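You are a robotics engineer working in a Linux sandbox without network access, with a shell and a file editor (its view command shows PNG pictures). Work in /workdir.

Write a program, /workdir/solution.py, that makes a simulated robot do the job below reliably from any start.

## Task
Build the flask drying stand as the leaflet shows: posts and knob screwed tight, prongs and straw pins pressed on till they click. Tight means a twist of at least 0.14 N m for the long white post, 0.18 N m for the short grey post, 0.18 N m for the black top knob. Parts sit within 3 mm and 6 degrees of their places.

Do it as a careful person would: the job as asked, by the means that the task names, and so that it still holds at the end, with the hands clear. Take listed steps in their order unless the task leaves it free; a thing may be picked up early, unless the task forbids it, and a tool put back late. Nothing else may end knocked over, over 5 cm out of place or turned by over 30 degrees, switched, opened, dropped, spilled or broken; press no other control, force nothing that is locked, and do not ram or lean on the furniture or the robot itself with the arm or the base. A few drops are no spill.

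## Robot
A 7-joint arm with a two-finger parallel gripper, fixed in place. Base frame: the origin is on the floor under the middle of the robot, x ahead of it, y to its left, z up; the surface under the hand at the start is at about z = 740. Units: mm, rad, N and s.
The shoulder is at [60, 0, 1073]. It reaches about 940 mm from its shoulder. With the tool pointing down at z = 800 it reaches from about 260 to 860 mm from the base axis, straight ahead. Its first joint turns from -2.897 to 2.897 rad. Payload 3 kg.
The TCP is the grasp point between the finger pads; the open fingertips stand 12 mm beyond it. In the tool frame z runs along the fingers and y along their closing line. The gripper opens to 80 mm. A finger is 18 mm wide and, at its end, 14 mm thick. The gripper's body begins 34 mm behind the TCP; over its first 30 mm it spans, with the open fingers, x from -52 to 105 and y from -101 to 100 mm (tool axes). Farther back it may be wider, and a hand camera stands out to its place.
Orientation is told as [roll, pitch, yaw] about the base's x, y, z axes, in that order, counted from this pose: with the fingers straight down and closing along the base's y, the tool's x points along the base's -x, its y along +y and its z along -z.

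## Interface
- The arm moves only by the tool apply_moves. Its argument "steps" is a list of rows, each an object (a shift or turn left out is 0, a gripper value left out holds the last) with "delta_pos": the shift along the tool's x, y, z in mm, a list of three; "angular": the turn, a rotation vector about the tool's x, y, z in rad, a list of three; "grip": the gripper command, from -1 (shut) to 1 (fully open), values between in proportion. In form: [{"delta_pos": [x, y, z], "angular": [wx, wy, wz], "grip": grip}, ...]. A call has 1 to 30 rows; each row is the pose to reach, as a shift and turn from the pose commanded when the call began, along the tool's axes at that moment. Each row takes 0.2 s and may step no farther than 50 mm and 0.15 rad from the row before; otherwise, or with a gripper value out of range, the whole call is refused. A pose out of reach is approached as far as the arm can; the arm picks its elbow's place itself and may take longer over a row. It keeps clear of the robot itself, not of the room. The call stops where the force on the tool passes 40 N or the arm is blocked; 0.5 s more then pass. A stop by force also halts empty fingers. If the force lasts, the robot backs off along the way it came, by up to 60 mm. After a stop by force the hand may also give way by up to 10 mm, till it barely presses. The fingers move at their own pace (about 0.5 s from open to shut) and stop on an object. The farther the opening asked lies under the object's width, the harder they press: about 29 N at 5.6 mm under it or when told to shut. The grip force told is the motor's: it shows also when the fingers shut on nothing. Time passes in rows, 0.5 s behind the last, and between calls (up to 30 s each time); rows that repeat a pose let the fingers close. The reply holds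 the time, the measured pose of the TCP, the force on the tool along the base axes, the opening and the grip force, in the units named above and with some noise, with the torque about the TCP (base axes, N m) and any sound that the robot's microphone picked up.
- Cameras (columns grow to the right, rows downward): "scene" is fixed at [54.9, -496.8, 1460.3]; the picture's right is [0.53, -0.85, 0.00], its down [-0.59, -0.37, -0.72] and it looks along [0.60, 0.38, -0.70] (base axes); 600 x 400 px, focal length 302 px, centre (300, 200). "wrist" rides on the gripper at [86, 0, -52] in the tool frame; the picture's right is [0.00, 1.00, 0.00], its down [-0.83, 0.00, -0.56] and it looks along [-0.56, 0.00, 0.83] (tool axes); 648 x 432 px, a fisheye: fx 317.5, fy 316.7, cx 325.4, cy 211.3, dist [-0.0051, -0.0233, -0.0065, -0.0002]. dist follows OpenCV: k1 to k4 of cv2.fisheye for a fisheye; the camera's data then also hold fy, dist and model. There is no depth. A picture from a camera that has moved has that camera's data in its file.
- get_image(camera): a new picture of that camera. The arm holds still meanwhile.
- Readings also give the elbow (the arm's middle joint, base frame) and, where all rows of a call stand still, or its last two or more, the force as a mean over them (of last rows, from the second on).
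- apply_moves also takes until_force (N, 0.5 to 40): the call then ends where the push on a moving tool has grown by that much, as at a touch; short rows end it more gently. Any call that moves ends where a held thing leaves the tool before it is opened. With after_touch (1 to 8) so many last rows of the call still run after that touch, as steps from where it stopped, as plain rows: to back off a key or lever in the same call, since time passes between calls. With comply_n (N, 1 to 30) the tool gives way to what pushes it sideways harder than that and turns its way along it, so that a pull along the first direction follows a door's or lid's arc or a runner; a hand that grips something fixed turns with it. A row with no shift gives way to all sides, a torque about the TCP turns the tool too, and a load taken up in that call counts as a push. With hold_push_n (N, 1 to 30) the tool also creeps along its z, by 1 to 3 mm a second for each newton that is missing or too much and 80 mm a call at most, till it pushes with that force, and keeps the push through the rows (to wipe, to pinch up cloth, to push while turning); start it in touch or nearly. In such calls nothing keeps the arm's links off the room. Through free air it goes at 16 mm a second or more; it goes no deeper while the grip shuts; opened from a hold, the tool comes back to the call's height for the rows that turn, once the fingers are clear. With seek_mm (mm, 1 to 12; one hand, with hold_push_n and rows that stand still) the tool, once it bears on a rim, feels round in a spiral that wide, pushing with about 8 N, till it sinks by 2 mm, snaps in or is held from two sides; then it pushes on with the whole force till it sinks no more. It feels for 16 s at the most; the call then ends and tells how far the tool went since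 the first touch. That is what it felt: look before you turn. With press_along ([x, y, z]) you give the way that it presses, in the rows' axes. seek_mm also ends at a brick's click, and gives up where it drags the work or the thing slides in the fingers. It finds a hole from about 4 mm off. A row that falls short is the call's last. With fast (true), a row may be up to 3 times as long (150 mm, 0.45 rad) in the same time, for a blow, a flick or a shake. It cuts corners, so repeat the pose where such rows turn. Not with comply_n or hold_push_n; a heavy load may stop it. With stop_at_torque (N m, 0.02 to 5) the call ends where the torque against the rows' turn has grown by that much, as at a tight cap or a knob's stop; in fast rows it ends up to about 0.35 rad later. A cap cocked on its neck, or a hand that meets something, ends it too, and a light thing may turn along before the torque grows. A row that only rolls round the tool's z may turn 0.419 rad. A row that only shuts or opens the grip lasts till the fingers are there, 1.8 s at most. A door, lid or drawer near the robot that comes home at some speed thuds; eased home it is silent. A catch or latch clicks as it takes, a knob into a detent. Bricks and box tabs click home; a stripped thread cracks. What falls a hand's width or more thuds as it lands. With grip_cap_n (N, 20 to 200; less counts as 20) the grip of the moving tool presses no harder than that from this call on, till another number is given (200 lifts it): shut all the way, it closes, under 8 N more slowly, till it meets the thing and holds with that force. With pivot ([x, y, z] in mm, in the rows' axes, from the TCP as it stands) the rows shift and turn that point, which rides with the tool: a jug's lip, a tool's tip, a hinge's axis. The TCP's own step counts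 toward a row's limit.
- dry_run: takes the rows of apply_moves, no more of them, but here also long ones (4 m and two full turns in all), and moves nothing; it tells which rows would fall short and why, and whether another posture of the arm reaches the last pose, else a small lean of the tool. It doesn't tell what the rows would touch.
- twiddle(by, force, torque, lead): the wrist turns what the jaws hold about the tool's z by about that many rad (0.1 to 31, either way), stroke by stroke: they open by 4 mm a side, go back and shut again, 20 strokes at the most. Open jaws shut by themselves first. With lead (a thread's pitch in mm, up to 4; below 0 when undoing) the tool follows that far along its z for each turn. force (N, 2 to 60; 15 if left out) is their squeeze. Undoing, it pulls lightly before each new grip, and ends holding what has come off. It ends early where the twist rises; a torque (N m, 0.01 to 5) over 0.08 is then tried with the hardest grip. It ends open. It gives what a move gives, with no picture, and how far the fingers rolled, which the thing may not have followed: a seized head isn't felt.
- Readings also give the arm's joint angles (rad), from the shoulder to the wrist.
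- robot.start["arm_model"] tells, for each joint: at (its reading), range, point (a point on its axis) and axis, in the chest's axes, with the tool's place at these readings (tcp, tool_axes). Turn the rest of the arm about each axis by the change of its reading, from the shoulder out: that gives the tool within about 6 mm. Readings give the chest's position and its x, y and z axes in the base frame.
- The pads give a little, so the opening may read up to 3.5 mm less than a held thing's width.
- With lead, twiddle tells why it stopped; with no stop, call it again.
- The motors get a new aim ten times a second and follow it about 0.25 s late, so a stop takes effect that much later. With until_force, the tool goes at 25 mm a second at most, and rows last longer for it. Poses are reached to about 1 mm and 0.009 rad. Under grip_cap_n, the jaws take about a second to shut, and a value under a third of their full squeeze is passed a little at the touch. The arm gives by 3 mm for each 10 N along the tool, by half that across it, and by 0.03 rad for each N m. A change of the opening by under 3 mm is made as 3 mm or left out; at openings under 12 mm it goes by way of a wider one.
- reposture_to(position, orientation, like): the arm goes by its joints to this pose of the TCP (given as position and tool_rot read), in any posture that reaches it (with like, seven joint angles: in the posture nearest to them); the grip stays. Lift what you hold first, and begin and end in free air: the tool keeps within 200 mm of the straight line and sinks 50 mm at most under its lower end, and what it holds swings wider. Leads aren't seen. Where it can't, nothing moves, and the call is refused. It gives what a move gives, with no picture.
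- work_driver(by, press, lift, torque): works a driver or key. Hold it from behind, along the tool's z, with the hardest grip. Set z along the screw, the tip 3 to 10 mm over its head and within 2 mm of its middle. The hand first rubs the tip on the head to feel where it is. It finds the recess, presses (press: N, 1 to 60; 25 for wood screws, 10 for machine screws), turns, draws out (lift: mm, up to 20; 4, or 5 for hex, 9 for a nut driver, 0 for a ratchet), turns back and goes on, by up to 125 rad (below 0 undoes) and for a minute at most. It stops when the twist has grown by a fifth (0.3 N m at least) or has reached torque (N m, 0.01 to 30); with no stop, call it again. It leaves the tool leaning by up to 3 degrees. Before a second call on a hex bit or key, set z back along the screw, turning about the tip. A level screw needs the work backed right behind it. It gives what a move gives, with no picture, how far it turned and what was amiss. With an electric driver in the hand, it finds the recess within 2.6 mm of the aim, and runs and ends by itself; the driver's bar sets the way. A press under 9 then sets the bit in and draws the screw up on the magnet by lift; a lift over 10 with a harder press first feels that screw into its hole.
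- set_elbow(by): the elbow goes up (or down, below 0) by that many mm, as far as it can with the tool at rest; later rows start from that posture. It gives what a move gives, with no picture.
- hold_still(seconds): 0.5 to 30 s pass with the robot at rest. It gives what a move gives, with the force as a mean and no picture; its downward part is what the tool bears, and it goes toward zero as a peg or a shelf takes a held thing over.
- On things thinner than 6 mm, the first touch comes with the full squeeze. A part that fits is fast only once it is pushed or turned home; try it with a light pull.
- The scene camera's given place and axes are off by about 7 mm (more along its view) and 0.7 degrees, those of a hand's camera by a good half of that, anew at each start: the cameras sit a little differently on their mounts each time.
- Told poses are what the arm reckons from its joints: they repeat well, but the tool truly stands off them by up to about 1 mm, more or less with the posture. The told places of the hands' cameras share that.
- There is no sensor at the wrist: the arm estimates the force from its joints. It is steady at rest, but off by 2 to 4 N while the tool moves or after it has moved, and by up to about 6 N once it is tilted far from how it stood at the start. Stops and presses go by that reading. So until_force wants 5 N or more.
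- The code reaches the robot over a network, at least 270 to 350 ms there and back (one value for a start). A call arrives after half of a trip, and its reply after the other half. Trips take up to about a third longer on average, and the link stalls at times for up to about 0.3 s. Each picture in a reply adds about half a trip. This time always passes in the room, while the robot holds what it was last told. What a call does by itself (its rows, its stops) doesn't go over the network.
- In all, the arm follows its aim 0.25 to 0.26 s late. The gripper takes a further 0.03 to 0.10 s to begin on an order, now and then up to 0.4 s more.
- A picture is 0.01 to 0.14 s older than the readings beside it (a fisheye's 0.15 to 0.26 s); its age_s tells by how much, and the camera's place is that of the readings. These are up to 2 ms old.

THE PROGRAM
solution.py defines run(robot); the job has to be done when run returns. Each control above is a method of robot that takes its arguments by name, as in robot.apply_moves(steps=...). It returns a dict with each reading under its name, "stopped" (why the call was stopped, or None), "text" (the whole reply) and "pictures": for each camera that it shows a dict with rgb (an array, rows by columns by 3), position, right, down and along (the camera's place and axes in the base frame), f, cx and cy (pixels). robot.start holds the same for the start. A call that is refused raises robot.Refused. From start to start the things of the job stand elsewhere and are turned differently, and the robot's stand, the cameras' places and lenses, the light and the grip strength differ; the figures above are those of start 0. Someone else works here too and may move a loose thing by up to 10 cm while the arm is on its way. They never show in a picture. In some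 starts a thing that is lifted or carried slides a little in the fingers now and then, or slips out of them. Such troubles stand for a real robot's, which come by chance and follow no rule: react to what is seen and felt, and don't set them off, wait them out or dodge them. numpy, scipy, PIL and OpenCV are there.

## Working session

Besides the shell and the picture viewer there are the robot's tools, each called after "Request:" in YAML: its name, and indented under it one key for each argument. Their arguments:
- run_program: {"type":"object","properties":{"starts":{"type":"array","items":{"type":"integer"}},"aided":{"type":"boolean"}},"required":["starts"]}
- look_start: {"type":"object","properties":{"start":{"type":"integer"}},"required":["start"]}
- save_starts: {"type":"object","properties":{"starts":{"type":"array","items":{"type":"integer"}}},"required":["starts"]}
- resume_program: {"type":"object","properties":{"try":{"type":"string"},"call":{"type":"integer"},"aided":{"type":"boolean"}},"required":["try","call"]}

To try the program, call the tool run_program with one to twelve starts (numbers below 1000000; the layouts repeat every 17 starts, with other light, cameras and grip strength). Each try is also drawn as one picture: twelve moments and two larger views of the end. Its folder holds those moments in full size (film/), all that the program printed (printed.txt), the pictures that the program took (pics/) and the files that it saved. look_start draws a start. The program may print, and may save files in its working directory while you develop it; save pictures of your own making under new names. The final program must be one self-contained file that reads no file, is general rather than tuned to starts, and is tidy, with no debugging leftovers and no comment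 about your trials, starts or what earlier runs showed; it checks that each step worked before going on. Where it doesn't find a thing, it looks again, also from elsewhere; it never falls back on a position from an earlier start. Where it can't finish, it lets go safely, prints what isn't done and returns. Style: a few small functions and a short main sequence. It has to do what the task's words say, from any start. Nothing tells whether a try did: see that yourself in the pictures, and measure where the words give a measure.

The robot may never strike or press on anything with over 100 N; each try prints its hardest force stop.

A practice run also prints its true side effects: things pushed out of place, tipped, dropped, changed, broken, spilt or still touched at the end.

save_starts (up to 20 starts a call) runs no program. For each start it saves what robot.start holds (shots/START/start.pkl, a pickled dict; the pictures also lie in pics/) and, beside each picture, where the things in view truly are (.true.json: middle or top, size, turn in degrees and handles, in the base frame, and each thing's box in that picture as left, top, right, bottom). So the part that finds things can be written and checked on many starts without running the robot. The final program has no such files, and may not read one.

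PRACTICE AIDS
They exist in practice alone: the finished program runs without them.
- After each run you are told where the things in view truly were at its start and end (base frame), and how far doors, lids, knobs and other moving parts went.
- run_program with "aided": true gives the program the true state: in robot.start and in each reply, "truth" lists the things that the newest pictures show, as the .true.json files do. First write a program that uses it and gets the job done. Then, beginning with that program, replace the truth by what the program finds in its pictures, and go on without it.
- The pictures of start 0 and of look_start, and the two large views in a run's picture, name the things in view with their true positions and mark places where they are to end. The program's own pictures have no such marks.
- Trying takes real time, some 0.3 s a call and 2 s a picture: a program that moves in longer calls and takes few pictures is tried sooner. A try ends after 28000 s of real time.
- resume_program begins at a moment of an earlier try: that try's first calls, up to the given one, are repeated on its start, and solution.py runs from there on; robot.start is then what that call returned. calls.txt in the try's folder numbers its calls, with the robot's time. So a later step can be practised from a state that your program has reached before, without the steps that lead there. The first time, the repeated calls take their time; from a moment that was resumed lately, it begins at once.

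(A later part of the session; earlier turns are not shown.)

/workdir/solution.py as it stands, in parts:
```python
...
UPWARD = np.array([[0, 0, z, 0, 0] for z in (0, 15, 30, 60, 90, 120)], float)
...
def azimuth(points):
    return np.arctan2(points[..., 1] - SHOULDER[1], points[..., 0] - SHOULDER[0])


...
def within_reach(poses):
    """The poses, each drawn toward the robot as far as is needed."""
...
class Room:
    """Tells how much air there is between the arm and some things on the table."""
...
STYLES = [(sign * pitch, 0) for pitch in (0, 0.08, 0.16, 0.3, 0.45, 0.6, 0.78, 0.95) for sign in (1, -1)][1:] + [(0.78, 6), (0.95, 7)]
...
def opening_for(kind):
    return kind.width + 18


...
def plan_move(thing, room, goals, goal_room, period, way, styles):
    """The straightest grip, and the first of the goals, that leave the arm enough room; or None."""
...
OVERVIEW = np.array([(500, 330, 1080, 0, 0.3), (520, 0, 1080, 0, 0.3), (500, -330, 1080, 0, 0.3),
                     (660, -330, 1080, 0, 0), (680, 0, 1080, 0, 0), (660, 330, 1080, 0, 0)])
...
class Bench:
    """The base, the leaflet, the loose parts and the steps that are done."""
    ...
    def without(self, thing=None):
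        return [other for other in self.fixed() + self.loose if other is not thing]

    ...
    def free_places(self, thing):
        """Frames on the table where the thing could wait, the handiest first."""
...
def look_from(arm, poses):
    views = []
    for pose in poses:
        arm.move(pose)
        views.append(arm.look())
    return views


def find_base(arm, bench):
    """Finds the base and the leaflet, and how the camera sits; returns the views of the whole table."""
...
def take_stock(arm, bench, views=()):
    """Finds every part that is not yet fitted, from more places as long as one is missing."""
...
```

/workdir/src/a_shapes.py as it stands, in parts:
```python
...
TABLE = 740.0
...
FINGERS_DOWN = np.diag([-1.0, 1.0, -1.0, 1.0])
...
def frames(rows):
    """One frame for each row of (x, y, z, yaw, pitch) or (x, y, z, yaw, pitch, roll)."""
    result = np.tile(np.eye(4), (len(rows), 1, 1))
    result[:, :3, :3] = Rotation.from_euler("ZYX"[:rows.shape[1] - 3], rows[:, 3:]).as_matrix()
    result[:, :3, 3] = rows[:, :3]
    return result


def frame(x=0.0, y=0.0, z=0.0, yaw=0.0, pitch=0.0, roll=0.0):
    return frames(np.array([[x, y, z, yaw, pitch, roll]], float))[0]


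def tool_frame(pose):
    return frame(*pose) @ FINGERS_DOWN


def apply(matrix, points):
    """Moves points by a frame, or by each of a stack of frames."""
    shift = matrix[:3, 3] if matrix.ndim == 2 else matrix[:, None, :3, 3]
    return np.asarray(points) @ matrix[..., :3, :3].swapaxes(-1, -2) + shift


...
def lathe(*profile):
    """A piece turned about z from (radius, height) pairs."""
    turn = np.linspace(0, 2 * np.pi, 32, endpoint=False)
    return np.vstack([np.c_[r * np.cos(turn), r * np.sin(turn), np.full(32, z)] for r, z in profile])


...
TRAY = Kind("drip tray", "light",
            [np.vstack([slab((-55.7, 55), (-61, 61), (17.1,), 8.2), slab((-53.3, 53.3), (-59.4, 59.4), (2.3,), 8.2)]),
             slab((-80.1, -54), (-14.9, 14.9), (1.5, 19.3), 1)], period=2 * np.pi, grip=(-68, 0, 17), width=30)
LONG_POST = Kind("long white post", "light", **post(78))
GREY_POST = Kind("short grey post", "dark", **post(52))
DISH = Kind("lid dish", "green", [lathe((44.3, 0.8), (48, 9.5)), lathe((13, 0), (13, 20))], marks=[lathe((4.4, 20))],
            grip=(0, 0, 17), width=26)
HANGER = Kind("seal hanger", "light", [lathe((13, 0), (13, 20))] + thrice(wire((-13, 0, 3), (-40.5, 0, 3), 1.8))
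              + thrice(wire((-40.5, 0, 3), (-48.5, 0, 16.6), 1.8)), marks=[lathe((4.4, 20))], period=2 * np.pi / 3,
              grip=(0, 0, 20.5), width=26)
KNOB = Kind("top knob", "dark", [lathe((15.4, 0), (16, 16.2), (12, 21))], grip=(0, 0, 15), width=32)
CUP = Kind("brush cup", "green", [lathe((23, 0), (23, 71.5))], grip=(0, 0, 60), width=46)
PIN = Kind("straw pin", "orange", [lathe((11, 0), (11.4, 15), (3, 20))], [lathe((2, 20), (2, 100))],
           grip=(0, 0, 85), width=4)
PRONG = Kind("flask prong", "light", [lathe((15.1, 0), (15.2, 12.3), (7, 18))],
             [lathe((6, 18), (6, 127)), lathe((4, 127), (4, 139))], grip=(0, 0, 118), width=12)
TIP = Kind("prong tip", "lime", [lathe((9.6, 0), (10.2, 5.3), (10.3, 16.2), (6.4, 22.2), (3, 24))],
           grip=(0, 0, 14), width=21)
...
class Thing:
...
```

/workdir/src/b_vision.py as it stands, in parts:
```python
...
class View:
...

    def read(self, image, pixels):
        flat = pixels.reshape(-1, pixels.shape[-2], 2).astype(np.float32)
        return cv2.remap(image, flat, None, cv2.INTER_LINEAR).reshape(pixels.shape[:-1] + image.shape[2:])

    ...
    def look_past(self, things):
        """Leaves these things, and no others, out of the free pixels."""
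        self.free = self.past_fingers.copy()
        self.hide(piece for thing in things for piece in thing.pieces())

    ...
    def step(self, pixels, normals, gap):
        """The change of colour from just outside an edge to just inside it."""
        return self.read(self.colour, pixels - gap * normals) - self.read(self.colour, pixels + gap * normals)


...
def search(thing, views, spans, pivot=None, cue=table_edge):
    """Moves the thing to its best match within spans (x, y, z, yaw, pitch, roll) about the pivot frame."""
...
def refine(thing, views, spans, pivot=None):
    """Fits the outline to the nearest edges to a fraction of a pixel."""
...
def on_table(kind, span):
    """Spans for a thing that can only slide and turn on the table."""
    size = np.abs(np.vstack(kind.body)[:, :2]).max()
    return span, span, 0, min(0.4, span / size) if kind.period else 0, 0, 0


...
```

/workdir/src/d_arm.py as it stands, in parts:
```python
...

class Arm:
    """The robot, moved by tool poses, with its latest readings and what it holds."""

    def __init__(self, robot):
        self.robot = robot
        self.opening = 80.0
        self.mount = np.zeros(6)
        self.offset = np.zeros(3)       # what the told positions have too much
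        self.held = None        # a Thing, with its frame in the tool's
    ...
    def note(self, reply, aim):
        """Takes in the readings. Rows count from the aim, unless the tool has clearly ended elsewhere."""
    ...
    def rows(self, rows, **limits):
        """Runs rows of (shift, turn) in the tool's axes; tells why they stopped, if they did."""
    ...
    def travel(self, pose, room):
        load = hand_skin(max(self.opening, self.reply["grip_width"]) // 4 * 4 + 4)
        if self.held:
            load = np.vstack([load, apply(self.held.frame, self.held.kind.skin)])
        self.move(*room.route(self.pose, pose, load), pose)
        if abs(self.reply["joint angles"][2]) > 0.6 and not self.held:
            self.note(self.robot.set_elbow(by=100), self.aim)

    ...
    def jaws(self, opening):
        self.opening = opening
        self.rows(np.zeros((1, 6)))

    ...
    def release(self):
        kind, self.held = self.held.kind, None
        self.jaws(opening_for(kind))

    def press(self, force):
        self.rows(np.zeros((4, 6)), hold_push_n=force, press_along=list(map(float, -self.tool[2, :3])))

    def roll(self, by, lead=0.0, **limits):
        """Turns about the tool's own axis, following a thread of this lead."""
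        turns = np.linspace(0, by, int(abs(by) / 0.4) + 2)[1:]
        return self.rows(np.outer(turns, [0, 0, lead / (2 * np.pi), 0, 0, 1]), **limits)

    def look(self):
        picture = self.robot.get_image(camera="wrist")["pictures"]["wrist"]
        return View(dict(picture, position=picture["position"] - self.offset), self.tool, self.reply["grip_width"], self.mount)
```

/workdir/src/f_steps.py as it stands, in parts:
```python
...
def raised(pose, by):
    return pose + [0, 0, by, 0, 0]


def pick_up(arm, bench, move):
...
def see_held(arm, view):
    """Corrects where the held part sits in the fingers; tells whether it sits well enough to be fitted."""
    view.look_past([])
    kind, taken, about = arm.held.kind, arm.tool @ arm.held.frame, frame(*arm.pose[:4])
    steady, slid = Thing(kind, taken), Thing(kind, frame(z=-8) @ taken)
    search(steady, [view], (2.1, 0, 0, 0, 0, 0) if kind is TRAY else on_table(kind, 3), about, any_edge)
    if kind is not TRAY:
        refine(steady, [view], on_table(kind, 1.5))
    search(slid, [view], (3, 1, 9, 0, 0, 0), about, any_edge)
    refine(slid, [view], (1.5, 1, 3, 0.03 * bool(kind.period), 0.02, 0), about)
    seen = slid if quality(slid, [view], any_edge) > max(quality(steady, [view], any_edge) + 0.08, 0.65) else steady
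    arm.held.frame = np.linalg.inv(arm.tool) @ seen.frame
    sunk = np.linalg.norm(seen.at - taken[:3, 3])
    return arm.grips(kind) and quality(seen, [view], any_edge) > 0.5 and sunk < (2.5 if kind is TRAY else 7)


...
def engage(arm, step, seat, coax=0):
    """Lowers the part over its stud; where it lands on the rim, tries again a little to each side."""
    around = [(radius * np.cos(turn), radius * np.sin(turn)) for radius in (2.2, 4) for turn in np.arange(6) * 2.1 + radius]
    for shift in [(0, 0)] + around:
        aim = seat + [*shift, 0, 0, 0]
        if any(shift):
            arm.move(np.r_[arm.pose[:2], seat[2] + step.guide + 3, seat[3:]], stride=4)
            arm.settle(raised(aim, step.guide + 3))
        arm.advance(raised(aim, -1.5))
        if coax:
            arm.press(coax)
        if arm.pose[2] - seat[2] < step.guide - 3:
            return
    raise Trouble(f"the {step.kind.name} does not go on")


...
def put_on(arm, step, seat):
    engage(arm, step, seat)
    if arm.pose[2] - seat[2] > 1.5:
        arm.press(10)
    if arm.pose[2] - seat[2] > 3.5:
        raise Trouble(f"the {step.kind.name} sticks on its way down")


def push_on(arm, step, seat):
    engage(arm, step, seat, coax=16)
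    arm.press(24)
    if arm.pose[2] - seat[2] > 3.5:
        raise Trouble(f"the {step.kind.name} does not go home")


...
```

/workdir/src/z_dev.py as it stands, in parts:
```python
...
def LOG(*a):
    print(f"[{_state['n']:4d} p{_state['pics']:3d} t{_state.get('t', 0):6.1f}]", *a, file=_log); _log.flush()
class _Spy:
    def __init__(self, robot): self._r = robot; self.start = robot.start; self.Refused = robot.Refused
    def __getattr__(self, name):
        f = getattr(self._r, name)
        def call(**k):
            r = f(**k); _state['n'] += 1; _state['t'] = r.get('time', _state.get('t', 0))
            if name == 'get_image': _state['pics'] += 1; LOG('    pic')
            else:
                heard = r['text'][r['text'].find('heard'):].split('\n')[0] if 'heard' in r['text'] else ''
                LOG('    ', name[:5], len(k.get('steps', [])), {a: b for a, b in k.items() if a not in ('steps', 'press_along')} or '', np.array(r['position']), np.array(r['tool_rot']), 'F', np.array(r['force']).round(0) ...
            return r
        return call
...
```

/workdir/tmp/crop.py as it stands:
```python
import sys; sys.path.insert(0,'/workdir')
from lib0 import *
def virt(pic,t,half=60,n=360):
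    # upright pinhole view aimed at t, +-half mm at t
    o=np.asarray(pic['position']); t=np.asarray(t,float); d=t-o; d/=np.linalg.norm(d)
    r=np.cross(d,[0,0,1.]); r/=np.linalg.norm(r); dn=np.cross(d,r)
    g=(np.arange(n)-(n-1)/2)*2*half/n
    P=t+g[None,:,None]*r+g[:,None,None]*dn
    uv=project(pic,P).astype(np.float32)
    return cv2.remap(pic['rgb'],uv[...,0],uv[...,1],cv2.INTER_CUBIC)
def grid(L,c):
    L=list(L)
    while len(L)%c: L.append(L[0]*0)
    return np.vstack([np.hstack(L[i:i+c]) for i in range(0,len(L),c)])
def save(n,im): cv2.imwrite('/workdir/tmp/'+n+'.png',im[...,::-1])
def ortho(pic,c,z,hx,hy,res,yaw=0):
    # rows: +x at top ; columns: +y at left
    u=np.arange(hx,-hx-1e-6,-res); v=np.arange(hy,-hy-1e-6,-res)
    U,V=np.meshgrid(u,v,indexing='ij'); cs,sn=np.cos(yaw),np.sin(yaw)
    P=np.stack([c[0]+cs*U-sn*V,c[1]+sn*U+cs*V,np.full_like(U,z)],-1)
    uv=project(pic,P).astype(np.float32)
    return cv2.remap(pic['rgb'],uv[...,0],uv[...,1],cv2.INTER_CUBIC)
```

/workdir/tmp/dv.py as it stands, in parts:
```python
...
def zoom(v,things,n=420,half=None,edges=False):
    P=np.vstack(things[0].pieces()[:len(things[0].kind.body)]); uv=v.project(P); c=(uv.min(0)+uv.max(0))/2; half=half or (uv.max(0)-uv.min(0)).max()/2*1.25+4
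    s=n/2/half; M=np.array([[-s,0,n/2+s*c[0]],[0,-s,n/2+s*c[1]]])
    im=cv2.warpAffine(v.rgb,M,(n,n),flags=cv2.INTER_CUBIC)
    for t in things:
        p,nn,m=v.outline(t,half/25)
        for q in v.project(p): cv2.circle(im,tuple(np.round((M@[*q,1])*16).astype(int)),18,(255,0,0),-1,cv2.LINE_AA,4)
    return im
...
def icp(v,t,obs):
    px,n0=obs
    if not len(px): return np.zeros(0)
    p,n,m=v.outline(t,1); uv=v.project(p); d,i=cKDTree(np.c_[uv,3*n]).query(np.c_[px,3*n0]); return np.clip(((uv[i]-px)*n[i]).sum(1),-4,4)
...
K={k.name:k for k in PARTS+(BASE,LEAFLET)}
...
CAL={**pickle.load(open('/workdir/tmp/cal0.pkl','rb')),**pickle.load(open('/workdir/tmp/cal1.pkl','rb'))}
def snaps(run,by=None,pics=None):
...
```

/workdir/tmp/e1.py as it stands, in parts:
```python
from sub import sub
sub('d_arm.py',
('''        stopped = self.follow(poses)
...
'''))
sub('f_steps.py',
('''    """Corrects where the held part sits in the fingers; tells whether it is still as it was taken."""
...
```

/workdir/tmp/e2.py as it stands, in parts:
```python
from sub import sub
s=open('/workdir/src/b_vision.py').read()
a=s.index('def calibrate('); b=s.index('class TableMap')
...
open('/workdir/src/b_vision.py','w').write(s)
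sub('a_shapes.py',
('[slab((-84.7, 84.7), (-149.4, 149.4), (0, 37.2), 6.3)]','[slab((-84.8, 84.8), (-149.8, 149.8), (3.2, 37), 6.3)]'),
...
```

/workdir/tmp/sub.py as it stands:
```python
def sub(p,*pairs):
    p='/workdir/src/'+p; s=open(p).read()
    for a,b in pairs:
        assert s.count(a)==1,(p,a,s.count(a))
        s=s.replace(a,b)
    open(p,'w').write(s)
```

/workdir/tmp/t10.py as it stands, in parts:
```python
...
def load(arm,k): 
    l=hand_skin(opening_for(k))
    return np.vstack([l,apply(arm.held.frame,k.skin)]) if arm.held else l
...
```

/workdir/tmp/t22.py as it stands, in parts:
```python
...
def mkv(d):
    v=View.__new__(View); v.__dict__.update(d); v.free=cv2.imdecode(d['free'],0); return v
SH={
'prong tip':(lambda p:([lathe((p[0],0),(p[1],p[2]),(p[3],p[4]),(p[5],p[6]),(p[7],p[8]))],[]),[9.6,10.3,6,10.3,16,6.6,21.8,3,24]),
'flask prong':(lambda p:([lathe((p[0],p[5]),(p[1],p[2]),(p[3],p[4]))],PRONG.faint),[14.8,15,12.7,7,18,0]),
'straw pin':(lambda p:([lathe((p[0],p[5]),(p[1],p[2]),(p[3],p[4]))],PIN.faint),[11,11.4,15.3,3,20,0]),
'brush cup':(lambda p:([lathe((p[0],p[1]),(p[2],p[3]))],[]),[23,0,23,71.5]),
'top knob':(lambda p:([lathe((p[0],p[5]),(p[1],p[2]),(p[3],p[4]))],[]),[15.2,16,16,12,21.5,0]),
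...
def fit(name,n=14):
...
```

```bash
cd /workdir/tmp && sleep 120; grep -v tray o1.txt
```

```text
020_start1    54 straw pin  p 0.07 q0 0.91 xy [ 1.1 -0.9] 0.93  xyz [-0.2 -0.9  2.1] tilt 0.01 0.93 
020_start1   124 lask prong p 0.81 q0 0.77 xy [ 0.6 -1.5] 0.82  xyz [ 0.6 -1.3 -1.4] tilt 0.00 0.81 
020_start1   167 prong tip  p 0.00 q0 0.60 xy [ 2.2 -0.2] 0.91  xyz [ 1.9 -0.2  0.3] tilt -0.01 0.91 
020_start7    47 eal hanger p-0.00 q0 0.29 xy [-3.4  0.5] 0.43  xyz [ 0.5 -0.4 -5.7] tilt -0.01 0.68 <<<
022_start11   60 straw pin  p 0.16 q0 0.92 xy [1.  1.2] 0.93  xyz [0.8 1.2 0.4] tilt -0.01 0.93 
022_start11   70 lask prong p 0.44 q0 0.60 xy [0.1 1.5] 0.86  xyz [ 0.2  1.5 -0.5] tilt -0.01 0.86 
022_start11   90 prong tip  p-0.43 q0 0.85 xy [ 2.4 -0.5] 0.91  xyz [ 1.7 -0.4  0.4] tilt -0.02 0.92 
022_start11  100 prong tip  p-0.00 q0 0.91 xy [ 1.3 -0. ] 0.91  xyz [0.6 0.  1.2] tilt -0.09 0.91 
020_start2    28  grey post p 0.44 q0 0.55 xy [-1.7  0.7] 0.79  xyz [-1.   0.7 -0.9] tilt -0.01 0.80 
020_start2    35 eal hanger p-0.00 q0 0.66 xy [ 0.1 -0.2] 0.66  xyz [-0.9 -0.3  0.4] tilt 0.02 0.67 
020_start2    47 straw pin  p-0.00 q0 0.92 xy [0.7 1. ] 0.93  xyz [ 2.3  0.9 -1.8] tilt -0.01 0.93 
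020_start2    75 straw pin  p 0.00 q0 0.93 xy [ 0.9 -0.6] 0.93  xyz [ 2.3 -0.4 -2.2] tilt -0.01 0.93 
020_start2   203 prong tip  p 0.29 q0 0.91 xy [1.1 0.1] 0.91  xyz [-0.9  0.   2.7] tilt -0.05 0.91 
020_start2   213 prong tip  p 0.16 q0 0.92 xy [ 0.3 -0.4] 0.91  xyz [-1.6 -0.5  2.3] tilt -0.08 0.92 
020_start2   234 prong tip  p 0.00 q0 0.65 xy [2.3 0.5] 0.92  xyz [1.2 0.5 1.1] tilt -0.06 0.92 
020_start8    13 top knob   p 0.44 q0 0.70 xy [-0.4  1. ] 0.74  xyz [ 3.2  0.7 -3.9] tilt -0.02 0.78 
020_start8    28  grey post p-0.00 q0 0.75 xy [-1.3  0.1] 0.83  xyz [ 0.6  0.1 -3.1] tilt -0.00 0.94 <<<
020_start8    32 eal hanger p 0.08 q0 0.55 xy [-1.3 -0.2] 0.77  xyz [-0.5 -0.3 -0.5] tilt -0.01 0.77 
020_start8    36 top knob   p 0.00 q0 0.41 xy [-3.2  0.3] 0.65  xyz [-0.4  0.1 -3.2] tilt 0.02 0.94 <<<
020_start8    46 top knob   p 0.00 q0 0.42 xy [-4.5 -0. ] 0.71  xyz [-1.7 -0.1 -4.1] tilt 0.04 0.94 <<<
020_start8    68 straw pin  p 0.00 q0 0.93 xy [ 1.2 -0.2] 0.93  xyz [ 2.8 -0.2 -2.3] tilt -0.01 0.93 
020_start8    72 lask prong p-0.00 q0 0.47 xy [-0.7  0.7] 0.61  xyz [-0.4  0.7 -0.7] tilt -0.00 0.61 
020_start8   100 lask prong p 0.30 q0 0.39 xy [-3.4  0.4] 0.72  xyz [-3.8  0.5  1.4] tilt -0.00 0.73 
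020_start8   139 lask prong p 0.81 q0 0.73 xy [ 0.1 -0.1] 0.73  xyz [ 0.4 -0.   3.6] tilt -0.00 0.73 
020_start8   160 lask prong p 0.00 q0 0.21 xy [-3.3 -3. ] 0.36  xyz [ -1.   -3.2 -16.5] tilt -0.00 0.90 <<<
022_start16   27 white post p 0.43 q0 0.78 xy [ 0.3 -1.1] 0.92  xyz [ 0.1 -1.2  2. ] tilt -0.02 0.93 
022_start16   45 eal hanger p-0.00 q0 0.71 xy [-0.2  0.2] 0.72  xyz [-0.9 -0.9 -8.8] tilt -0.02 0.48 
022_start16   90 prong tip  p 0.16 q0 0.91 xy [ 1.4 -0.1] 0.91  xyz [-0.  -0.3  1.7] tilt -0.02 0.91 
022_start16   95 prong tip  p 0.01 q0 0.78 xy [0.6 1.4] 0.91  xyz [0.9 1.4 0.2] tilt -0.04 0.91 
022_start16  100 prong tip  p-0.00 q0 0.90 xy [ 1.7 -0. ] 0.91  xyz [ 0.3 -0.   1.5] tilt -0.06 0.90 
020_start3    16 straw pin  p-0.00 q0 0.93 xy [-0.2  0.5] 0.93  xyz [-1.6  0.5  2.1] tilt -0.00 0.93 
020_start3    19 prong tip  p-0.08 q0 0.85 xy [2. 0.] 0.91  xyz [ 2.6  0.1 -0.1] tilt -0.05 0.91 
020_start3    63 straw pin  p-0.00 q0 0.93 xy [ 0.6 -1. ] 0.92  xyz [ 1.6 -0.9 -1.6] tilt -0.00 0.92 
020_start3    89 lask prong p-0.00 q0 0.65 xy [ 1.2 -1.2] 0.87  xyz [ 1.3 -1.2 -0.4] tilt 0.01 0.87 
022_start9    29 lid dish   p-0.57 q0 0.59 xy [-4.5  0.9] 0.67  xyz [-0.  -0.7 -0.3] tilt -0.02 0.88 <<<
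022_start9    42 eal hanger p 0.00 q0 0.65 xy [0.1 0.3] 0.68  xyz [ 0.3  0.3 -0.3] tilt 0.01 0.69 
022_start13   24 prong tip  p 0.08 q0 0.47 xy [3.7 0.8] 0.91  xyz [2.7 0.8 1.6] tilt -0.08 0.91 
022_start13   43 white post p 0.00 q0 0.63 xy [-1.8 -0.3] 0.65  xyz [ -0.3  -0.3 -14.3] tilt -0.02 0.92 <<<
022_start13   63  grey post p 0.44 q0 0.53 xy [ 1.6 -0.5] 0.78  xyz [ 2.2 -0.4 -0.4] tilt -0.02 0.79 
022_start13   71 eal hanger p 0.00 q0 0.28 xy [-3.4 -0.3] 0.44  xyz [-0.1 -0.3 -5.1] tilt 0.00 0.71 <<<
022_start13  119 prong tip  p 0.29 q0 0.80 xy [1.9 0.4] 0.91  xyz [1.2 0.4 1.6] tilt -0.06 0.91 
022_start13  134 prong tip  p 0.00 q0 0.91 xy [ 1.2 -0.2] 0.91  xyz [ 1.3 -0.2  0.5] tilt -0.06 0.91 
022_start17   16 prong tip  p-0.00 q0 0.92 xy [ 1.4 -0. ] 0.92  xyz [0.4 0.  0.9] tilt -0.02 0.91 
020_start4    42 top knob   p 0.00 q0 0.73 xy [ 1.7 -0.4] 0.93  xyz [ 0.5 -0.4  0.8] tilt 0.01 0.94 
020_start4    58 lask prong p 0.00 q0 0.66 xy [-1.6 -0.4] 0.87  xyz [-1.4 -0.4 -0.5] tilt 0.01 0.87 
020_start4   174 prong tip  p-0.00 q0 0.85 xy [2.  0.2] 0.92  xyz [0.9 0.3 1. ] tilt -0.03 0.92 
020_start4   185 prong tip  p-0.00 q0 0.83 xy [ 2.1 -0. ] 0.92  xyz [0.3 0.1 1.8] tilt -0.04 0.92 
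020_start4   196 prong tip  p 0.00 q0 0.89 xy [1.2 0.1] 0.92  xyz [0.  0.2 1.1] tilt -0.02 0.92 
020_start4   206 prong tip  p-0.00 q0 0.90 xy [ 1.4 -0.1] 0.92  xyz [-0.1 -0.1  1.2] tilt -0.03 0.92 
022_start10   19 lask prong p 0.56 q0 0.69 xy [-2.1 -0.4] 0.89  xyz [-2.1 -0.4  0.2] tilt 0.00 0.89 
022_start10   30 white post p 0.43 q0 0.62 xy [-1.4 -1. ] 0.90  xyz [-1.3 -1.   0.2] tilt -0.00 0.90 
022_start10   48 eal hanger p-0.00 q0 0.65 xy [-0.6 -0.2] 0.70  xyz [ 0.2 -0.1 -0.6] tilt 0.00 0.71 
022_start10   63 straw pin  p 0.00 q0 0.92 xy [ 0.4 -1.4] 0.92  xyz [-0.2 -1.3  0.8] tilt -0.00 0.92 
022_start10   78 lask prong p-0.00 q0 0.66 xy [ 0.5 -1.2] 0.82  xyz [ 0.7 -1.2 -0.4] tilt -0.00 0.82 
022_start10   93 prong tip  p-0.44 q0 0.80 xy [3.2 0.1] 0.91  xyz [ 3.5  0.1 -0.1] tilt -0.01 0.91 
022_start10  104 prong tip  p-0.43 q0 0.69 xy [4.2 0.3] 0.91  xyz [3.7 0.4 0.2] tilt -0.00 0.91 
022_start10  115 prong tip  p-0.44 q0 0.88 xy [1.6 0. ] 0.87  xyz [ 3.9  0.1 -0.6] tilt -0.01 0.91 
022_start10  125 prong tip  p-0.00 q0 0.90 xy [ 1.6 -0.2] 0.91  xyz [ 1.5 -0.2  0.6] tilt -0.07 0.91 
022_start14   39 eal hanger p-0.00 q0 0.54 xy [-1.2 -0.3] 0.68  xyz [-1.1 -0.2 -0.3] tilt 0.01 0.69 
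022_start14   54 straw pin  p 0.30 q0 0.92 xy [1.9 0.6] 0.92  xyz [1.8 0.6 0.3] tilt -0.00 0.92 
022_start14   64 lask prong p 0.08 q0 0.83 xy [ 1.4 -0.2] 0.87  xyz [ 1.4 -0.2 -0.1] tilt -0.00 0.87 
022_start14   79 lask prong p 0.71 q0 0.78 xy [-0.2  1.4] 0.82  xyz [-0.   1.2 -1.7] tilt -0.02 0.82 
022_start14   87 prong tip  p 0.00 q0 0.90 xy [ 1.5 -0.2] 0.91  xyz [ 2.  -0.2 -0. ] tilt -0.04 0.91 
022_start14   92 prong tip  p-0.00 q0 0.90 xy [ 1.5 -0.1] 0.91  xyz [ 1.  -0.1  0.7] tilt -0.04 0.91 
022_start14   97 prong tip  p-0.00 q0 0.78 xy [ 2.4 -0.2] 0.92  xyz [ 0.4 -0.1  1.7] tilt -0.03 0.91 
022_start14  102 prong tip  p-0.00 q0 0.68 xy [ 2.3 -0.1] 0.91  xyz [ 1.4 -0.3  1. ] tilt -0.06 0.91 
022_start22   13 prong tip  p-0.00 q0 0.59 xy [ 2.1 -0.3] 0.92  xyz [ 3.5 -0.2 -0.9] tilt -0.01 0.92 
022_start22   16 lask prong p 0.08 q0 0.84 xy [-1.3  0.7] 0.92  xyz [-1.1  0.7 -0.4] tilt -0.00 0.92 
```

```bash
cd /workdir/tmp && cat > t24.py <<'EOF'
from dv import *
R=pickle.load(open('pk0.pkl','rb'))+pickle.load(open('pk1.pkl','rb'))
W=[('022_start10',104),('022_start14',102),('022_start14',87),('020_start4',174)]; ims=[];ims2=[]
for r in R:
  if (r['run'],r['pics'][2]) not in W: continue
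  kind=K[r['kind']]; S=list(snaps(r['run'],pics=r['pics'])); t=Thing(kind,r['t'])
  hold=np.linalg.inv(r['G'])@t.frame; hold[1,3]-=apply(hold,kind.grip)[1]
  s=S[-1]; v=s['view']; v.look_past([]); ims.append(zoom(v,[Thing(kind,s['tool']@hold)],n=380,half=55))
  s=S[1]; ims2.append(zoom(s['view'],[t],n=380,half=40))
save('a',np.vstack([np.hstack(ims),np.hstack(ims2)]))
EOF
python t24.py
```

```text
(no output)
```

View /workdir/tmp/a.png

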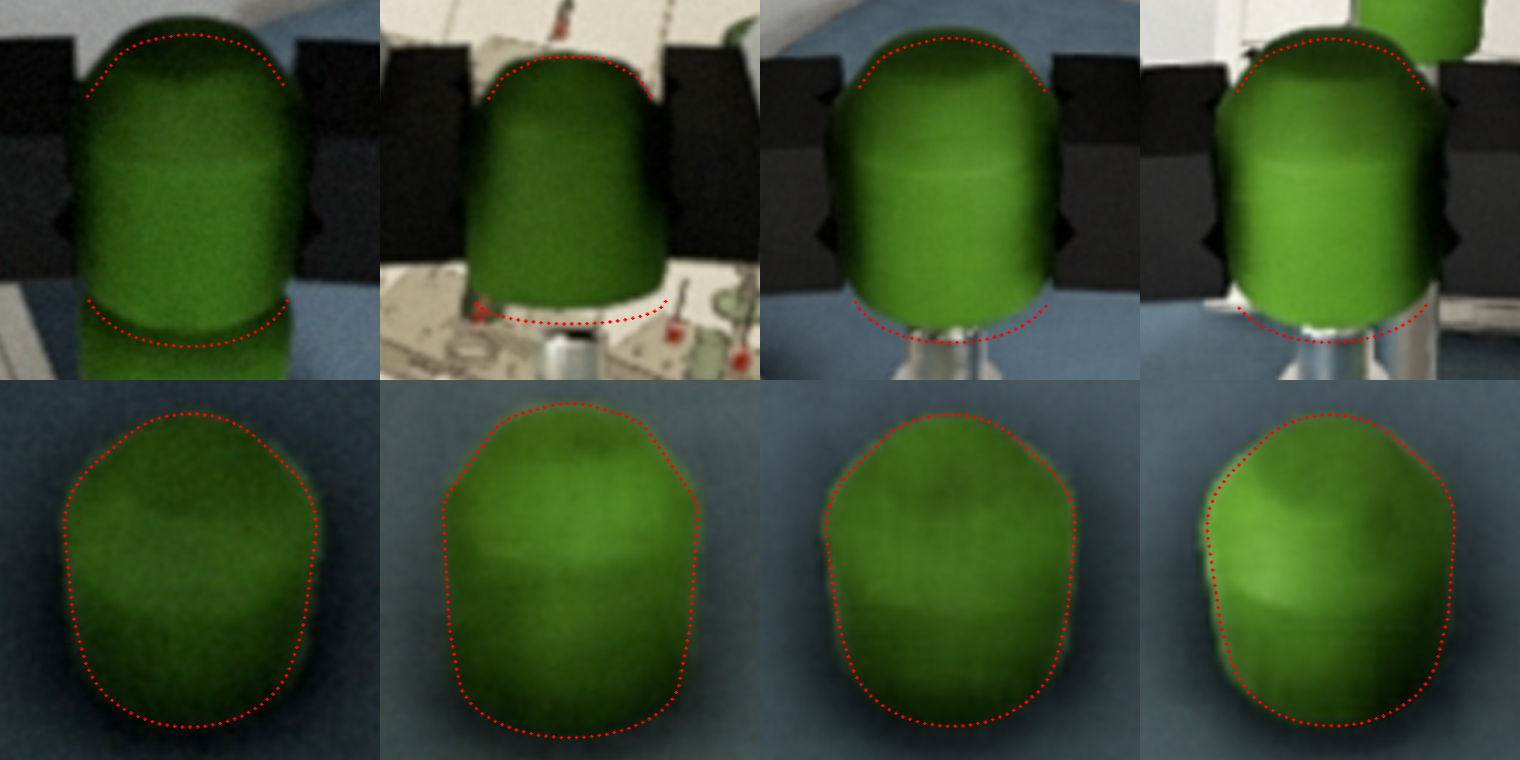

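```bash
cd /workdir/tmp && cat > t25.py <<'EOF'
from dv import *
import re
R=pickle.load(open('pk0.pkl','rb'))+pickle.load(open('pk1.pkl','rb'))
num=lambda s:np.array(s.split(),float)
for run in [r for r in CAL if r.startswith('022')]:
    L=open(f'/workdir/runs/{run}/log.txt').read().split('\n'); rise=CAL[run][1][2,3]-740; P=[]
    for r in R:
        if r['run']!=run or r['kind'] not in('prong tip','flask prong'): continue
        kind=K[r['kind']]; hold=np.linalg.inv(r['G'])@r['t']; hold[1,3]-=apply(hold,kind.grip)[1]
        ls=[l for l in L if re.match(r'\[\s*\d+ p\s*%d t'%r['pics'][-1],l)]
        pr=[l for l in ls if 'hold_push_n' in l]; tc=[l for l in ls if 'until_force' in l]
        if not pr or any('!' in l for l in ls): continue
        def at(l):
            g=re.findall(r'\[([-\d\. e]+)\]',l); p,o=num(g[0]),num(g[1]); T=frame(*p,o[2],o[1],o[0])@FINGERS_DOWN; T[:3,:3]=frame(yaw=o[2],pitch=np.arcsin(r['G'][2,0])).dot(FINGERS_DOWN)[:3,:3]; return (T@hold)[:3,3]-[0,0,rise],o[2],num(g[2])
        a,yaw,F=at(pr[-1])
        if kind is PRONG: P.append(a); print(run,'prong',a.round(1),F)
        elif P:
            p=min(P,key=lambda p:np.linalg.norm(p[:2]-a[:2])); print(run,'  tip p%.2f'%r['G'][2,0],(frame(yaw=-yaw)[:3,:3]@(a-p)).round(1),'yaw',yaw,F,'z %.1f'%a[2],'first touch',at(tc[0])[0][2].round(1),len(pr))
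EOF
python t25.py
```

```text
022_start9 prong [ 773.4 -233.5  777.7] [-5.  0. 20.]
022_start9 prong [773.9  -7.2 777.9] [-5. -2. 21.]
022_start9 prong [ 683.7 -232.5  777.9] [-6.  3. 21.]
022_start9 prong [682.7  -8.9 778. ] [-4.  0. 14.]
022_start9   tip p0.01 [ -2.3  -3.4 128.2] yaw -1.02 [-6.  2. 24.] z 905.9 first touch 906.0 2
022_start9   tip p0.01 [ -0.   -3.1 128.6] yaw -0.71 [-5. -0. 24.] z 906.5 first touch 906.5 2
022_start9   tip p0.01 [ -3.5  -1.8 127.5] yaw -0.36 [-5.  3. 24.] z 905.4 first touch 916.6 2
022_start9   tip p0.01 [ -0.5   0.6 127.5] yaw 0.15 [-4. -1. 24.] z 905.5 first touch 905.6 2
022_start11 prong [ 772.9 -131.1  777.9] [-2.  2. 21.]
022_start11 prong [771.7  93.4 777.3] [-3. -2. 20.]
022_start11 prong [ 682.8 -129.4  778.3] [-4.  3. 22.]
022_start11 prong [682.9  94.6 778.2] [-4. -1. 21.]
022_start11   tip p-0.43 [  0.6   1.1 127.6] yaw 0.52 [-2.  8. 22.] z 905.5 first touch 915.4 2
022_start11   tip p-0.00 [  0.7   0.8 128.4] yaw 1.0 [-3.  0. 24.] z 905.7 first touch 905.7 2
022_start11   tip p-0.00 [  0.1  -1.1 126.7] yaw -0.2 [-2.  2. 24.] z 905.0 first touch 905.0 2
022_start11   tip p-0.00 [ -1.3  -0.8 127. ] yaw 0.15 [-5.  1. 24.] z 905.2 first touch 914.9 5
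022_start13 prong [772.4 -31.  777.8] [-6.  2. 16.]
022_start13 prong [771.9 192.1 777.7] [-5.  0. 15.]
022_start13 prong [682.3 -31.4 778. ] [-3.  3. 14.]
022_start13 prong [682.7 192.6 777.8] [-6.  0. 21.]
022_start13   tip p0.29 [ -1.5  -1.4 126.9] yaw -0.56 [-4.  2. 24.] z 904.7 first touch 905.6 2
022_start13   tip p-0.00 [ -0.4   2.  127.5] yaw 0.96 [-5. -2. 25.] z 905.2 first touch 914.6 6
022_start13   tip p-0.00 [ -0.5   0.1 127.7] yaw 0.12 [-6.  2. 24.] z 905.7 first touch 905.8 2
022_start13   tip p0.00 [ -2.3   0.5 127.4] yaw 0.3 [-5. -0. 24.] z 905.2 first touch 905.2 2
022_start10 prong [ 819.7 -332.4  778. ] [-7.  4. 21.]
022_start10 prong [ 821.1 -106.9  778. ] [-6.  2. 19.]
022_start10 prong [ 731.1 -332.4  778.1] [-8.  6. 20.]
022_start10 prong [ 731.5 -106.9  777.9] [-9.  2. 22.]
022_start10   tip p-0.44 [ -0.4  -0.3 128.2] yaw 0.46 [-5.  5. 24.] z 906.2 first touch 916.9 5
022_start10   tip p0.00 [ -0.5  -1.2 127.6] yaw -0.67 [-5.  1. 25.] z 905.6 first touch 906.9 2
022_start10   tip p-0.00 [ -1.5   0.3 127.3] yaw -0.46 [-0.  0. 23.] z 905.4 first touch 914.4 2
022_start10   tip p-0.00 [ -2.8  -1.2 128. ] yaw -0.16 [-5.  4. 24.] z 905.9 first touch 915.4 12
022_start14 prong [ 770.7 -133.1  778. ] [-10.   4.  20.]
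022_start14 prong [772.5  91.1 777.8] [-7.  2. 21.]
022_start14 prong [ 680.6 -132.2  777.9] [-9.  4. 20.]
022_start14 prong [684.2  91.5 777.9] [-5. -0. 19.]
022_start14   tip p0.00 [ -0.4   0.1 127.4] yaw -1.06 [-7.  1. 24.] z 905.4 first touch 914.3 2
022_start14   tip p-0.00 [ -0.7   0.3 127.3] yaw 0.99 [-5.  2. 24.] z 905.1 first touch 914.5 2
022_start14   tip p-0.00 [  1.2  -0.1 126.2] yaw -0.2 [-10.   4.  24.] z 904.1 first touch 915.1 5
022_start14   tip p-0.00 [ -2.5   0.6 127. ] yaw 0.14 [-4.  1. 24.] z 904.9 first touch 905.8 2
022_start16 prong [ 771.6 -131.7  778. ] [-7.  2. 22.]
022_start16 prong [770.5  92.1 777.9] [-4. -0. 22.]
022_start16 prong [ 682.  -132.4  777.4] [-4.  3. 21.]
022_start16 prong [680.4  92.4 777.8] [-6. -0. 21.]
022_start16   tip p0.16 [ -0.2  -0.3 126.5] yaw -0.71 [-2.  0. 23.] z 904.5 first touch 914.2 2
022_start16   tip p0.01 [  0.2  -0.3 128.3] yaw 1.0 [-5.  0. 24.] z 906.2 first touch 906.4 2
022_start16   tip p-0.00 [ -1.8  -0.1 127.7] yaw -0.21 [-2.  2. 25.] z 905.1 first touch 906.5 2
022_start16   tip p0.01 [  0.1   0.3 127.8] yaw 0.14 [-2. -1. 24.] z 905.6 first touch 905.7 2
```

```bash
cd /workdir/tmp && cat > t26.py <<'EOF'
import t22
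from t22 import *
SH['prong tip']=(lambda p:([lathe((p[0],p[9]),(p[1],p[2]),(p[3],p[4]),(p[10],p[11]),(p[5],p[6]),(p[7],p[8]))],[]),[9.3,10.2,5,10.3,15,6.6,22.2,3,24.3,0.5,9,19.2])
fit('prong tip',22)
EOF
python t26.py; cat > t27.py <<'EOF'
from dv import *
R=pickle.load(open('pk0.pkl','rb'))+pickle.load(open('pk1.pkl','rb'))
from t22 import mkv
out=[]
for r in R:
    if r['kind'] not in ('prong tip','top knob') or abs(r['G'][2,0])>0.03: continue
    kind=K[r['kind']]; hold=np.linalg.inv(r['G'])@r['t']; hold[1,3]-=apply(hold,kind.grip)[1]; row=[]
    for a,v,m,f in r['obs'][:3]:
        v=mkv(v); t=Thing(kind,r['t'] if a=='t' else v.tool@hold); e=icp(v,t,m); n=m[1]
        row+=[np.median(e[n[:,1]>0.8]),np.median(e[n[:,1]<-0.8])]
    if len(row)==6: out.append([kind is TIP,*row])
out=np.array(out)
for k in (1,0): o=out[out[:,0]==k]; print(len(o),np.nanmedian(o,0),np.nanstd(o,0))
print(out[out[:,0]==1][:,-2:].T)
EOF
python t27.py
```

```text
prong tip 22 rms 0.300 [ 9.46 10.12  4.81 10.32 15.58  6.47 22.42  3.29 24.26  0.66  9.25 18.69]
prong tip 22 rms 0.277 [ 9.6  10.03  4.82 10.28 16.62  6.14 22.89  3.56 24.28  0.91  9.68 17.87]
[[-0.4 -0.4 -0.3 -0.  -0.  -0.  -0.  -0.  -0.  -0.  -0.   0.   0.   0.   0.   0.   0.   0.   0.   0.2  0.2  0.7]
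 [-0.7 -0.7 -0.8 -0.4 -0.5 -0.3 -0.3 -0.6 -0.3 -0.5 -0.4 -0.4 -0.5 -0.5 -0.5 -0.4 -0.5 -0.4 -0.5 -0.1  0.5  0.3]
 [ 0.6 -0.6 -0.   0.1  0.1 -0.5 -0.2 -0.1  0.5  0.3 -0.2 -0.3  0.3  0.2  0.1 -0.4 -0.3  0.4 -0.4  0.4 -0.1  0.1]
 [-0.6  1.4 -1.8  6.5 -2.8 -0.9  1.7  1.  -1.2  0.7 -3.5  3.4  1.5 -3.6 -1.1  2.7 -0.3 -0.8  2.9 -3.8 -1.1 -0.9]
 [-0.   0.2  0.1  0.4  0.   0.5  0.2  0.2 -0.1  0.1  0.2  0.3 -0.2  0.2 -0.1 -0.1  0.2  0.3 -0.4  0.2  0.1  0.3]
 [-0.1 -0.2 -0.2  0.  -0.1  0.1 -0.1  0.1 -0.2 -0.2  0.1  0.3 -0.4 -0.2  0.1  0.  -0.1  0.5  0.8 -0.1  0.2 -0. ]
 [-0.2 -0.  -0.6  0.8 -0.1  0.1  0.5  0.3  0.3  0.2  0.5  0.6  0.1  0.1 -0.   0.1 -0.2 -0.5 -0.1  0.   0.3 -0.1]
 [-0.  -0.  -0.   0.  -0.   0.  -0.  -0.  -0.   0.   0.   0.  -0.  -0.   0.  -0.  -0.  -0.  -0.   0.  -0.   0. ]
 [ 0.   0.   0.   0.  -0.   0.   0.   0.  -0.  -0.   0.   0.  -0.   0.  -0.  -0.  -0.  -0.  -0.   0.  -0.   0. ]
 [ 0.   0.   0.  -0.   0.   0.  -0.  -0.   0.   0.  -0.  -0.   0.   0.  -0.  -0.   0.  -0.  -0.  -0.  -0.   0. ]]
35 [ 1.    0.37 -0.25  0.11 -0.11 -1.62  1.8 ] [0.   0.3  0.32 0.27 0.18 1.36 1.33]
16 [ 0.   -0.73  0.35 -0.34  0.11  0.21  0.49] [0.   0.53 0.24 0.31 0.26 1.76 1.96]
[[ 0.15 -3.24 -1.62 -2.68 -1.03 -2.43 -1.4  -2.03 -3.36 -1.43 -3.34 -2.11  0.11  1.36 -0.53 -0.45 -1.32  0.05 -1.6  -2.91 -4.   -4.   -3.03 -3.16 -1.36  0.18 -1.09 -0.77 -2.3   0.09 -1.73 -2.4
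  -4.   -3.37 -1.53]
 [-0.1   4.    0.65  1.94  0.99  2.01  1.47  1.67  3.84  1.18  2.72  1.8  -0.07 -0.83  0.74  1.05  1.93 -0.3   1.77  2.49  3.86  4.    2.26  2.37  1.04  0.56  1.09  1.22  2.64  0.61  2.88  2.24
   3.97  3.72  4.  ]]
```

```bash
cd /workdir/tmp && cat > e3.py <<'EOF'
from sub import sub
sub('a_shapes.py',
('lathe((9.6, 0), (10.2, 5.3), (10.3, 16.2), (6.4, 22.2), (3, 24))','lathe((9.6, 0.7), (10.2, 5), (10.3, 16.6), (6.3, 22.7), (3.4, 24.2))'))
sub('b_vision.py',
('''    def read(self, image, pixels):''','''    def sight(self, point):
        """A frame at the point, with x along the line of sight."""
        x, y, z = point - np.linalg.inv(self.inverse)[:3, 3]
        return frame(*point, np.arctan2(y, x), np.arctan2(-z, np.hypot(x, y)))

    def read(self, image, pixels):'''))
sub('d_arm.py',
('''    def press(self, force):
        self.rows(np.zeros((4, 6)), hold_push_n=force, press_along=list(map(float, -self.tool[2, :3])))
''','''    def press(self, force):
        """Pushes straight down and eases off again; tells how low the tool came."""
        up = self.tool[2, :3]
        self.rows(np.zeros((4, 6)), hold_push_n=force, press_along=list(map(float, -up)))
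        lowest = self.pose[2]
        self.rows([np.r_[GIVE * force * up, 0, 0, 0]])
        return lowest
'''),
('''class Arm:''','''GIVE = 0.45            # how far the arm's aim sinks for each newton that it pushes


class Arm:'''))
sub('f_steps.py',
('''    search(steady, [view], (2.1, 0, 0, 0, 0, 0) if kind is TRAY else on_table(kind, 3), about, any_edge)
    if kind is not TRAY:
        refine(steady, [view], on_table(kind, 1.5))
    search(slid, [view], (3, 1, 9, 0, 0, 0), about, any_edge)
''','''    if kind.period:
        search(steady, [view], on_table(kind, 3), about, any_edge)
        refine(steady, [view], on_table(kind, 1.5), about)
    else:
        refine(steady, [view], (0, 1.5, 1.5, 0, 0, 0), view.sight(steady.at))
    search(slid, [view], (2, 1, 9, 0, 0, 0), about, any_edge)
'''),
('''    around = [(radius * np.cos(turn), radius * np.sin(turn)) for radius in (2.2, 4) for turn in np.arange(6) * 2.1 + radius]
    for shift in [(0, 0)] + around:
        aim = seat + [*shift, 0, 0, 0]
        if any(shift):
''','''    for k in range(18):
        aim = seat + np.sqrt(k) * np.array([np.cos(2.4 * k), np.sin(2.4 * k), 0, 0, 0])
        if k:
'''),
('''        if coax:
            arm.press(coax)
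        if arm.pose[2] - seat[2] < step.guide - 3:
''','''        if (arm.press(coax) if coax else arm.pose[2]) - seat[2] < step.guide - 3.5:
'''),
('''    if arm.pose[2] - seat[2] > 1.5:
        arm.press(10)
    if arm.pose[2] - seat[2] > 3.5:
''','''    if arm.pose[2] - seat[2] > 1.5 and arm.press(10) - seat[2] > 3.5:
'''),
('''    arm.press(24)
    if arm.pose[2] - seat[2] > 3.5:
''','''    if arm.press(24) - seat[2] > 3:
'''))
EOF
python e3.py; cat > x_drop.py <<'EOF'

def run(robot):
    import pickle
    spy=_Spy(robot); arm, bench = Arm(spy), Bench()
    find_base(arm, bench); take_stock(arm, bench)
    rng=np.random.default_rng(int(abs(bench.base.at[1])*100)); forced=FORCED
    order=[PRONG,PIN,TIP,LONG_POST,GREY_POST,CUP,KNOB,PRONG,PIN,TIP,HANGER,DISH]; dropped=[]; seen={}
    def tr():
        r=spy.get_image(camera='scene'); return r['truth']
    for kind in order:
        try:
            things=[t for t in bench.loose if t.kind is kind and t not in dropped]
            def plan(part, room):
                far=[p for p in bench.free_places(part) if np.linalg.norm(p[:3,3]-part.at)>100]
                return plan_move(part, room, far, Room(bench.without(part)), 0, UPWARD, STYLES[:7])
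            move=next(filter(None,(plan(t,Room(bench.without(t))) for t in things)),None)
            if not move: continue
            pick_up(arm,bench,move); room=Room(bench.without()); spot=apply(tool_frame(move.place),arm.held.at)
            if forced:
                arm.travel(raised(move.place,60),room); pose=raised(move.place,25)
                arm.move(pose); 
                a=rng.uniform(-1,1); pose=pose+[0,0,0,a,0]; arm.move(pose)
                lean=(0.5 if kind in (PRONG,PIN,LONG_POST,GREY_POST) else 0.95); pose[4]=lean; pose[3]=azimuth(pose)+np.pi+rng.uniform(-0.15,0.5)*(1 if lean>0.6 else 3)
                arm.move(raised(np.r_[arm.pose[:3],pose[3:]],120),raised(pose,5)); arm.release(); arm.move(raised(arm.pose,120)); h=0
            else:
                h=rng.uniform(80,200); d=rng.uniform(0,6.28); v=rng.choice([0,25,42]); way=np.array([np.cos(d),np.sin(d),0,0,0])*v
                arm.travel(raised(move.place,h)-3.5*way,room); arm.held=None
                P=arm.pose+np.outer(np.arange(1,6),way); M=np.linalg.inv(arm.aim)@frames(P)@FINGERS_DOWN
                st=[{"delta_pos":list(map(float,m[:3,3])),"angular":[0.,0.,0.],"grip":-1. if k<2 else opening_for(kind)/40-1} for k,m in enumerate(M)]
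                arm.opening=opening_for(kind); arm.note(spy.apply_moves(steps=st),arm.aim@M[-1]); h=(h,v)
            t=Thing(kind,frame(*spot[:2],TABLE)); dropped.append(t); bench.loose.append(t)
            T=[x for x in tr() if np.linalg.norm(np.array(x['centre'][:2])-spot[:2])<140 and x['name'].split()[-1]==kind.name.split()[-1]]
            print('DROP',kind.name,h,spot.round(),[(x['centre'],x['tilt']) for x in T])
            for x in T[:1]:
                if x['tilt']>20:
                    bench.loose.append(Thing(DISH,frame(*x['centre'][:2],TABLE))); dropped.append(bench.loose[-1])
        except (Trouble,robot.Refused) as e:
            print('T',kind.name,e); arm.held=None; arm.jaws(80); arm.move(raised(arm.pose,100))
    arm.move(np.r_[arm.pose[:2], 1060, arm.pose[3:]]); arm.jaws(80); LOG('FINAL'); TR={}
    def note_truth():
        for x in LAST[0].get('truth',[]): TR[(x['name'],round(x['centre'][0]/8),round(x['centre'][1]/8))]=x
    for pose in OVERVIEW:
        look_from(arm,[pose]); note_truth()
    pickle.dump(list(TR.values()),open('truth.pkl','wb'))
    for x in list(TR.values()):
        if x['tilt']>20 and x['centre'][2]>700:
            print('LYING',x)
            c=np.array(x['centre'])
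            for dy in (-0.8,0.8):
                try:
                    p=within_reach([[*c[:2],TABLE+170,azimuth(c)+dy,0.1]])[0]; arm.travel(p,Room(bench.without())); inspect_look(arm)
                except (Trouble,robot.Refused) as e: print(e)
    arm.move(np.r_[arm.pose[:2], 1060, arm.pose[3:]])
def inspect_look(arm): arm.look()
FORCED=False
EOF
cd /workdir; python - <<'EOF'
s=open('src/z_dev.py').read()
s=s.replace("r = f(**k); _state","r = f(**k); LAST[0] = r; _state").replace("class _Spy:","LAST = [None]\nclass _Spy:")
open('src/z_dev.py','w').write(s)
EOF
cat src/[a-z]_*.py tmp/x_drop.py > solution.py; python -m py_compile solution.py
```

```text
(no output)
```

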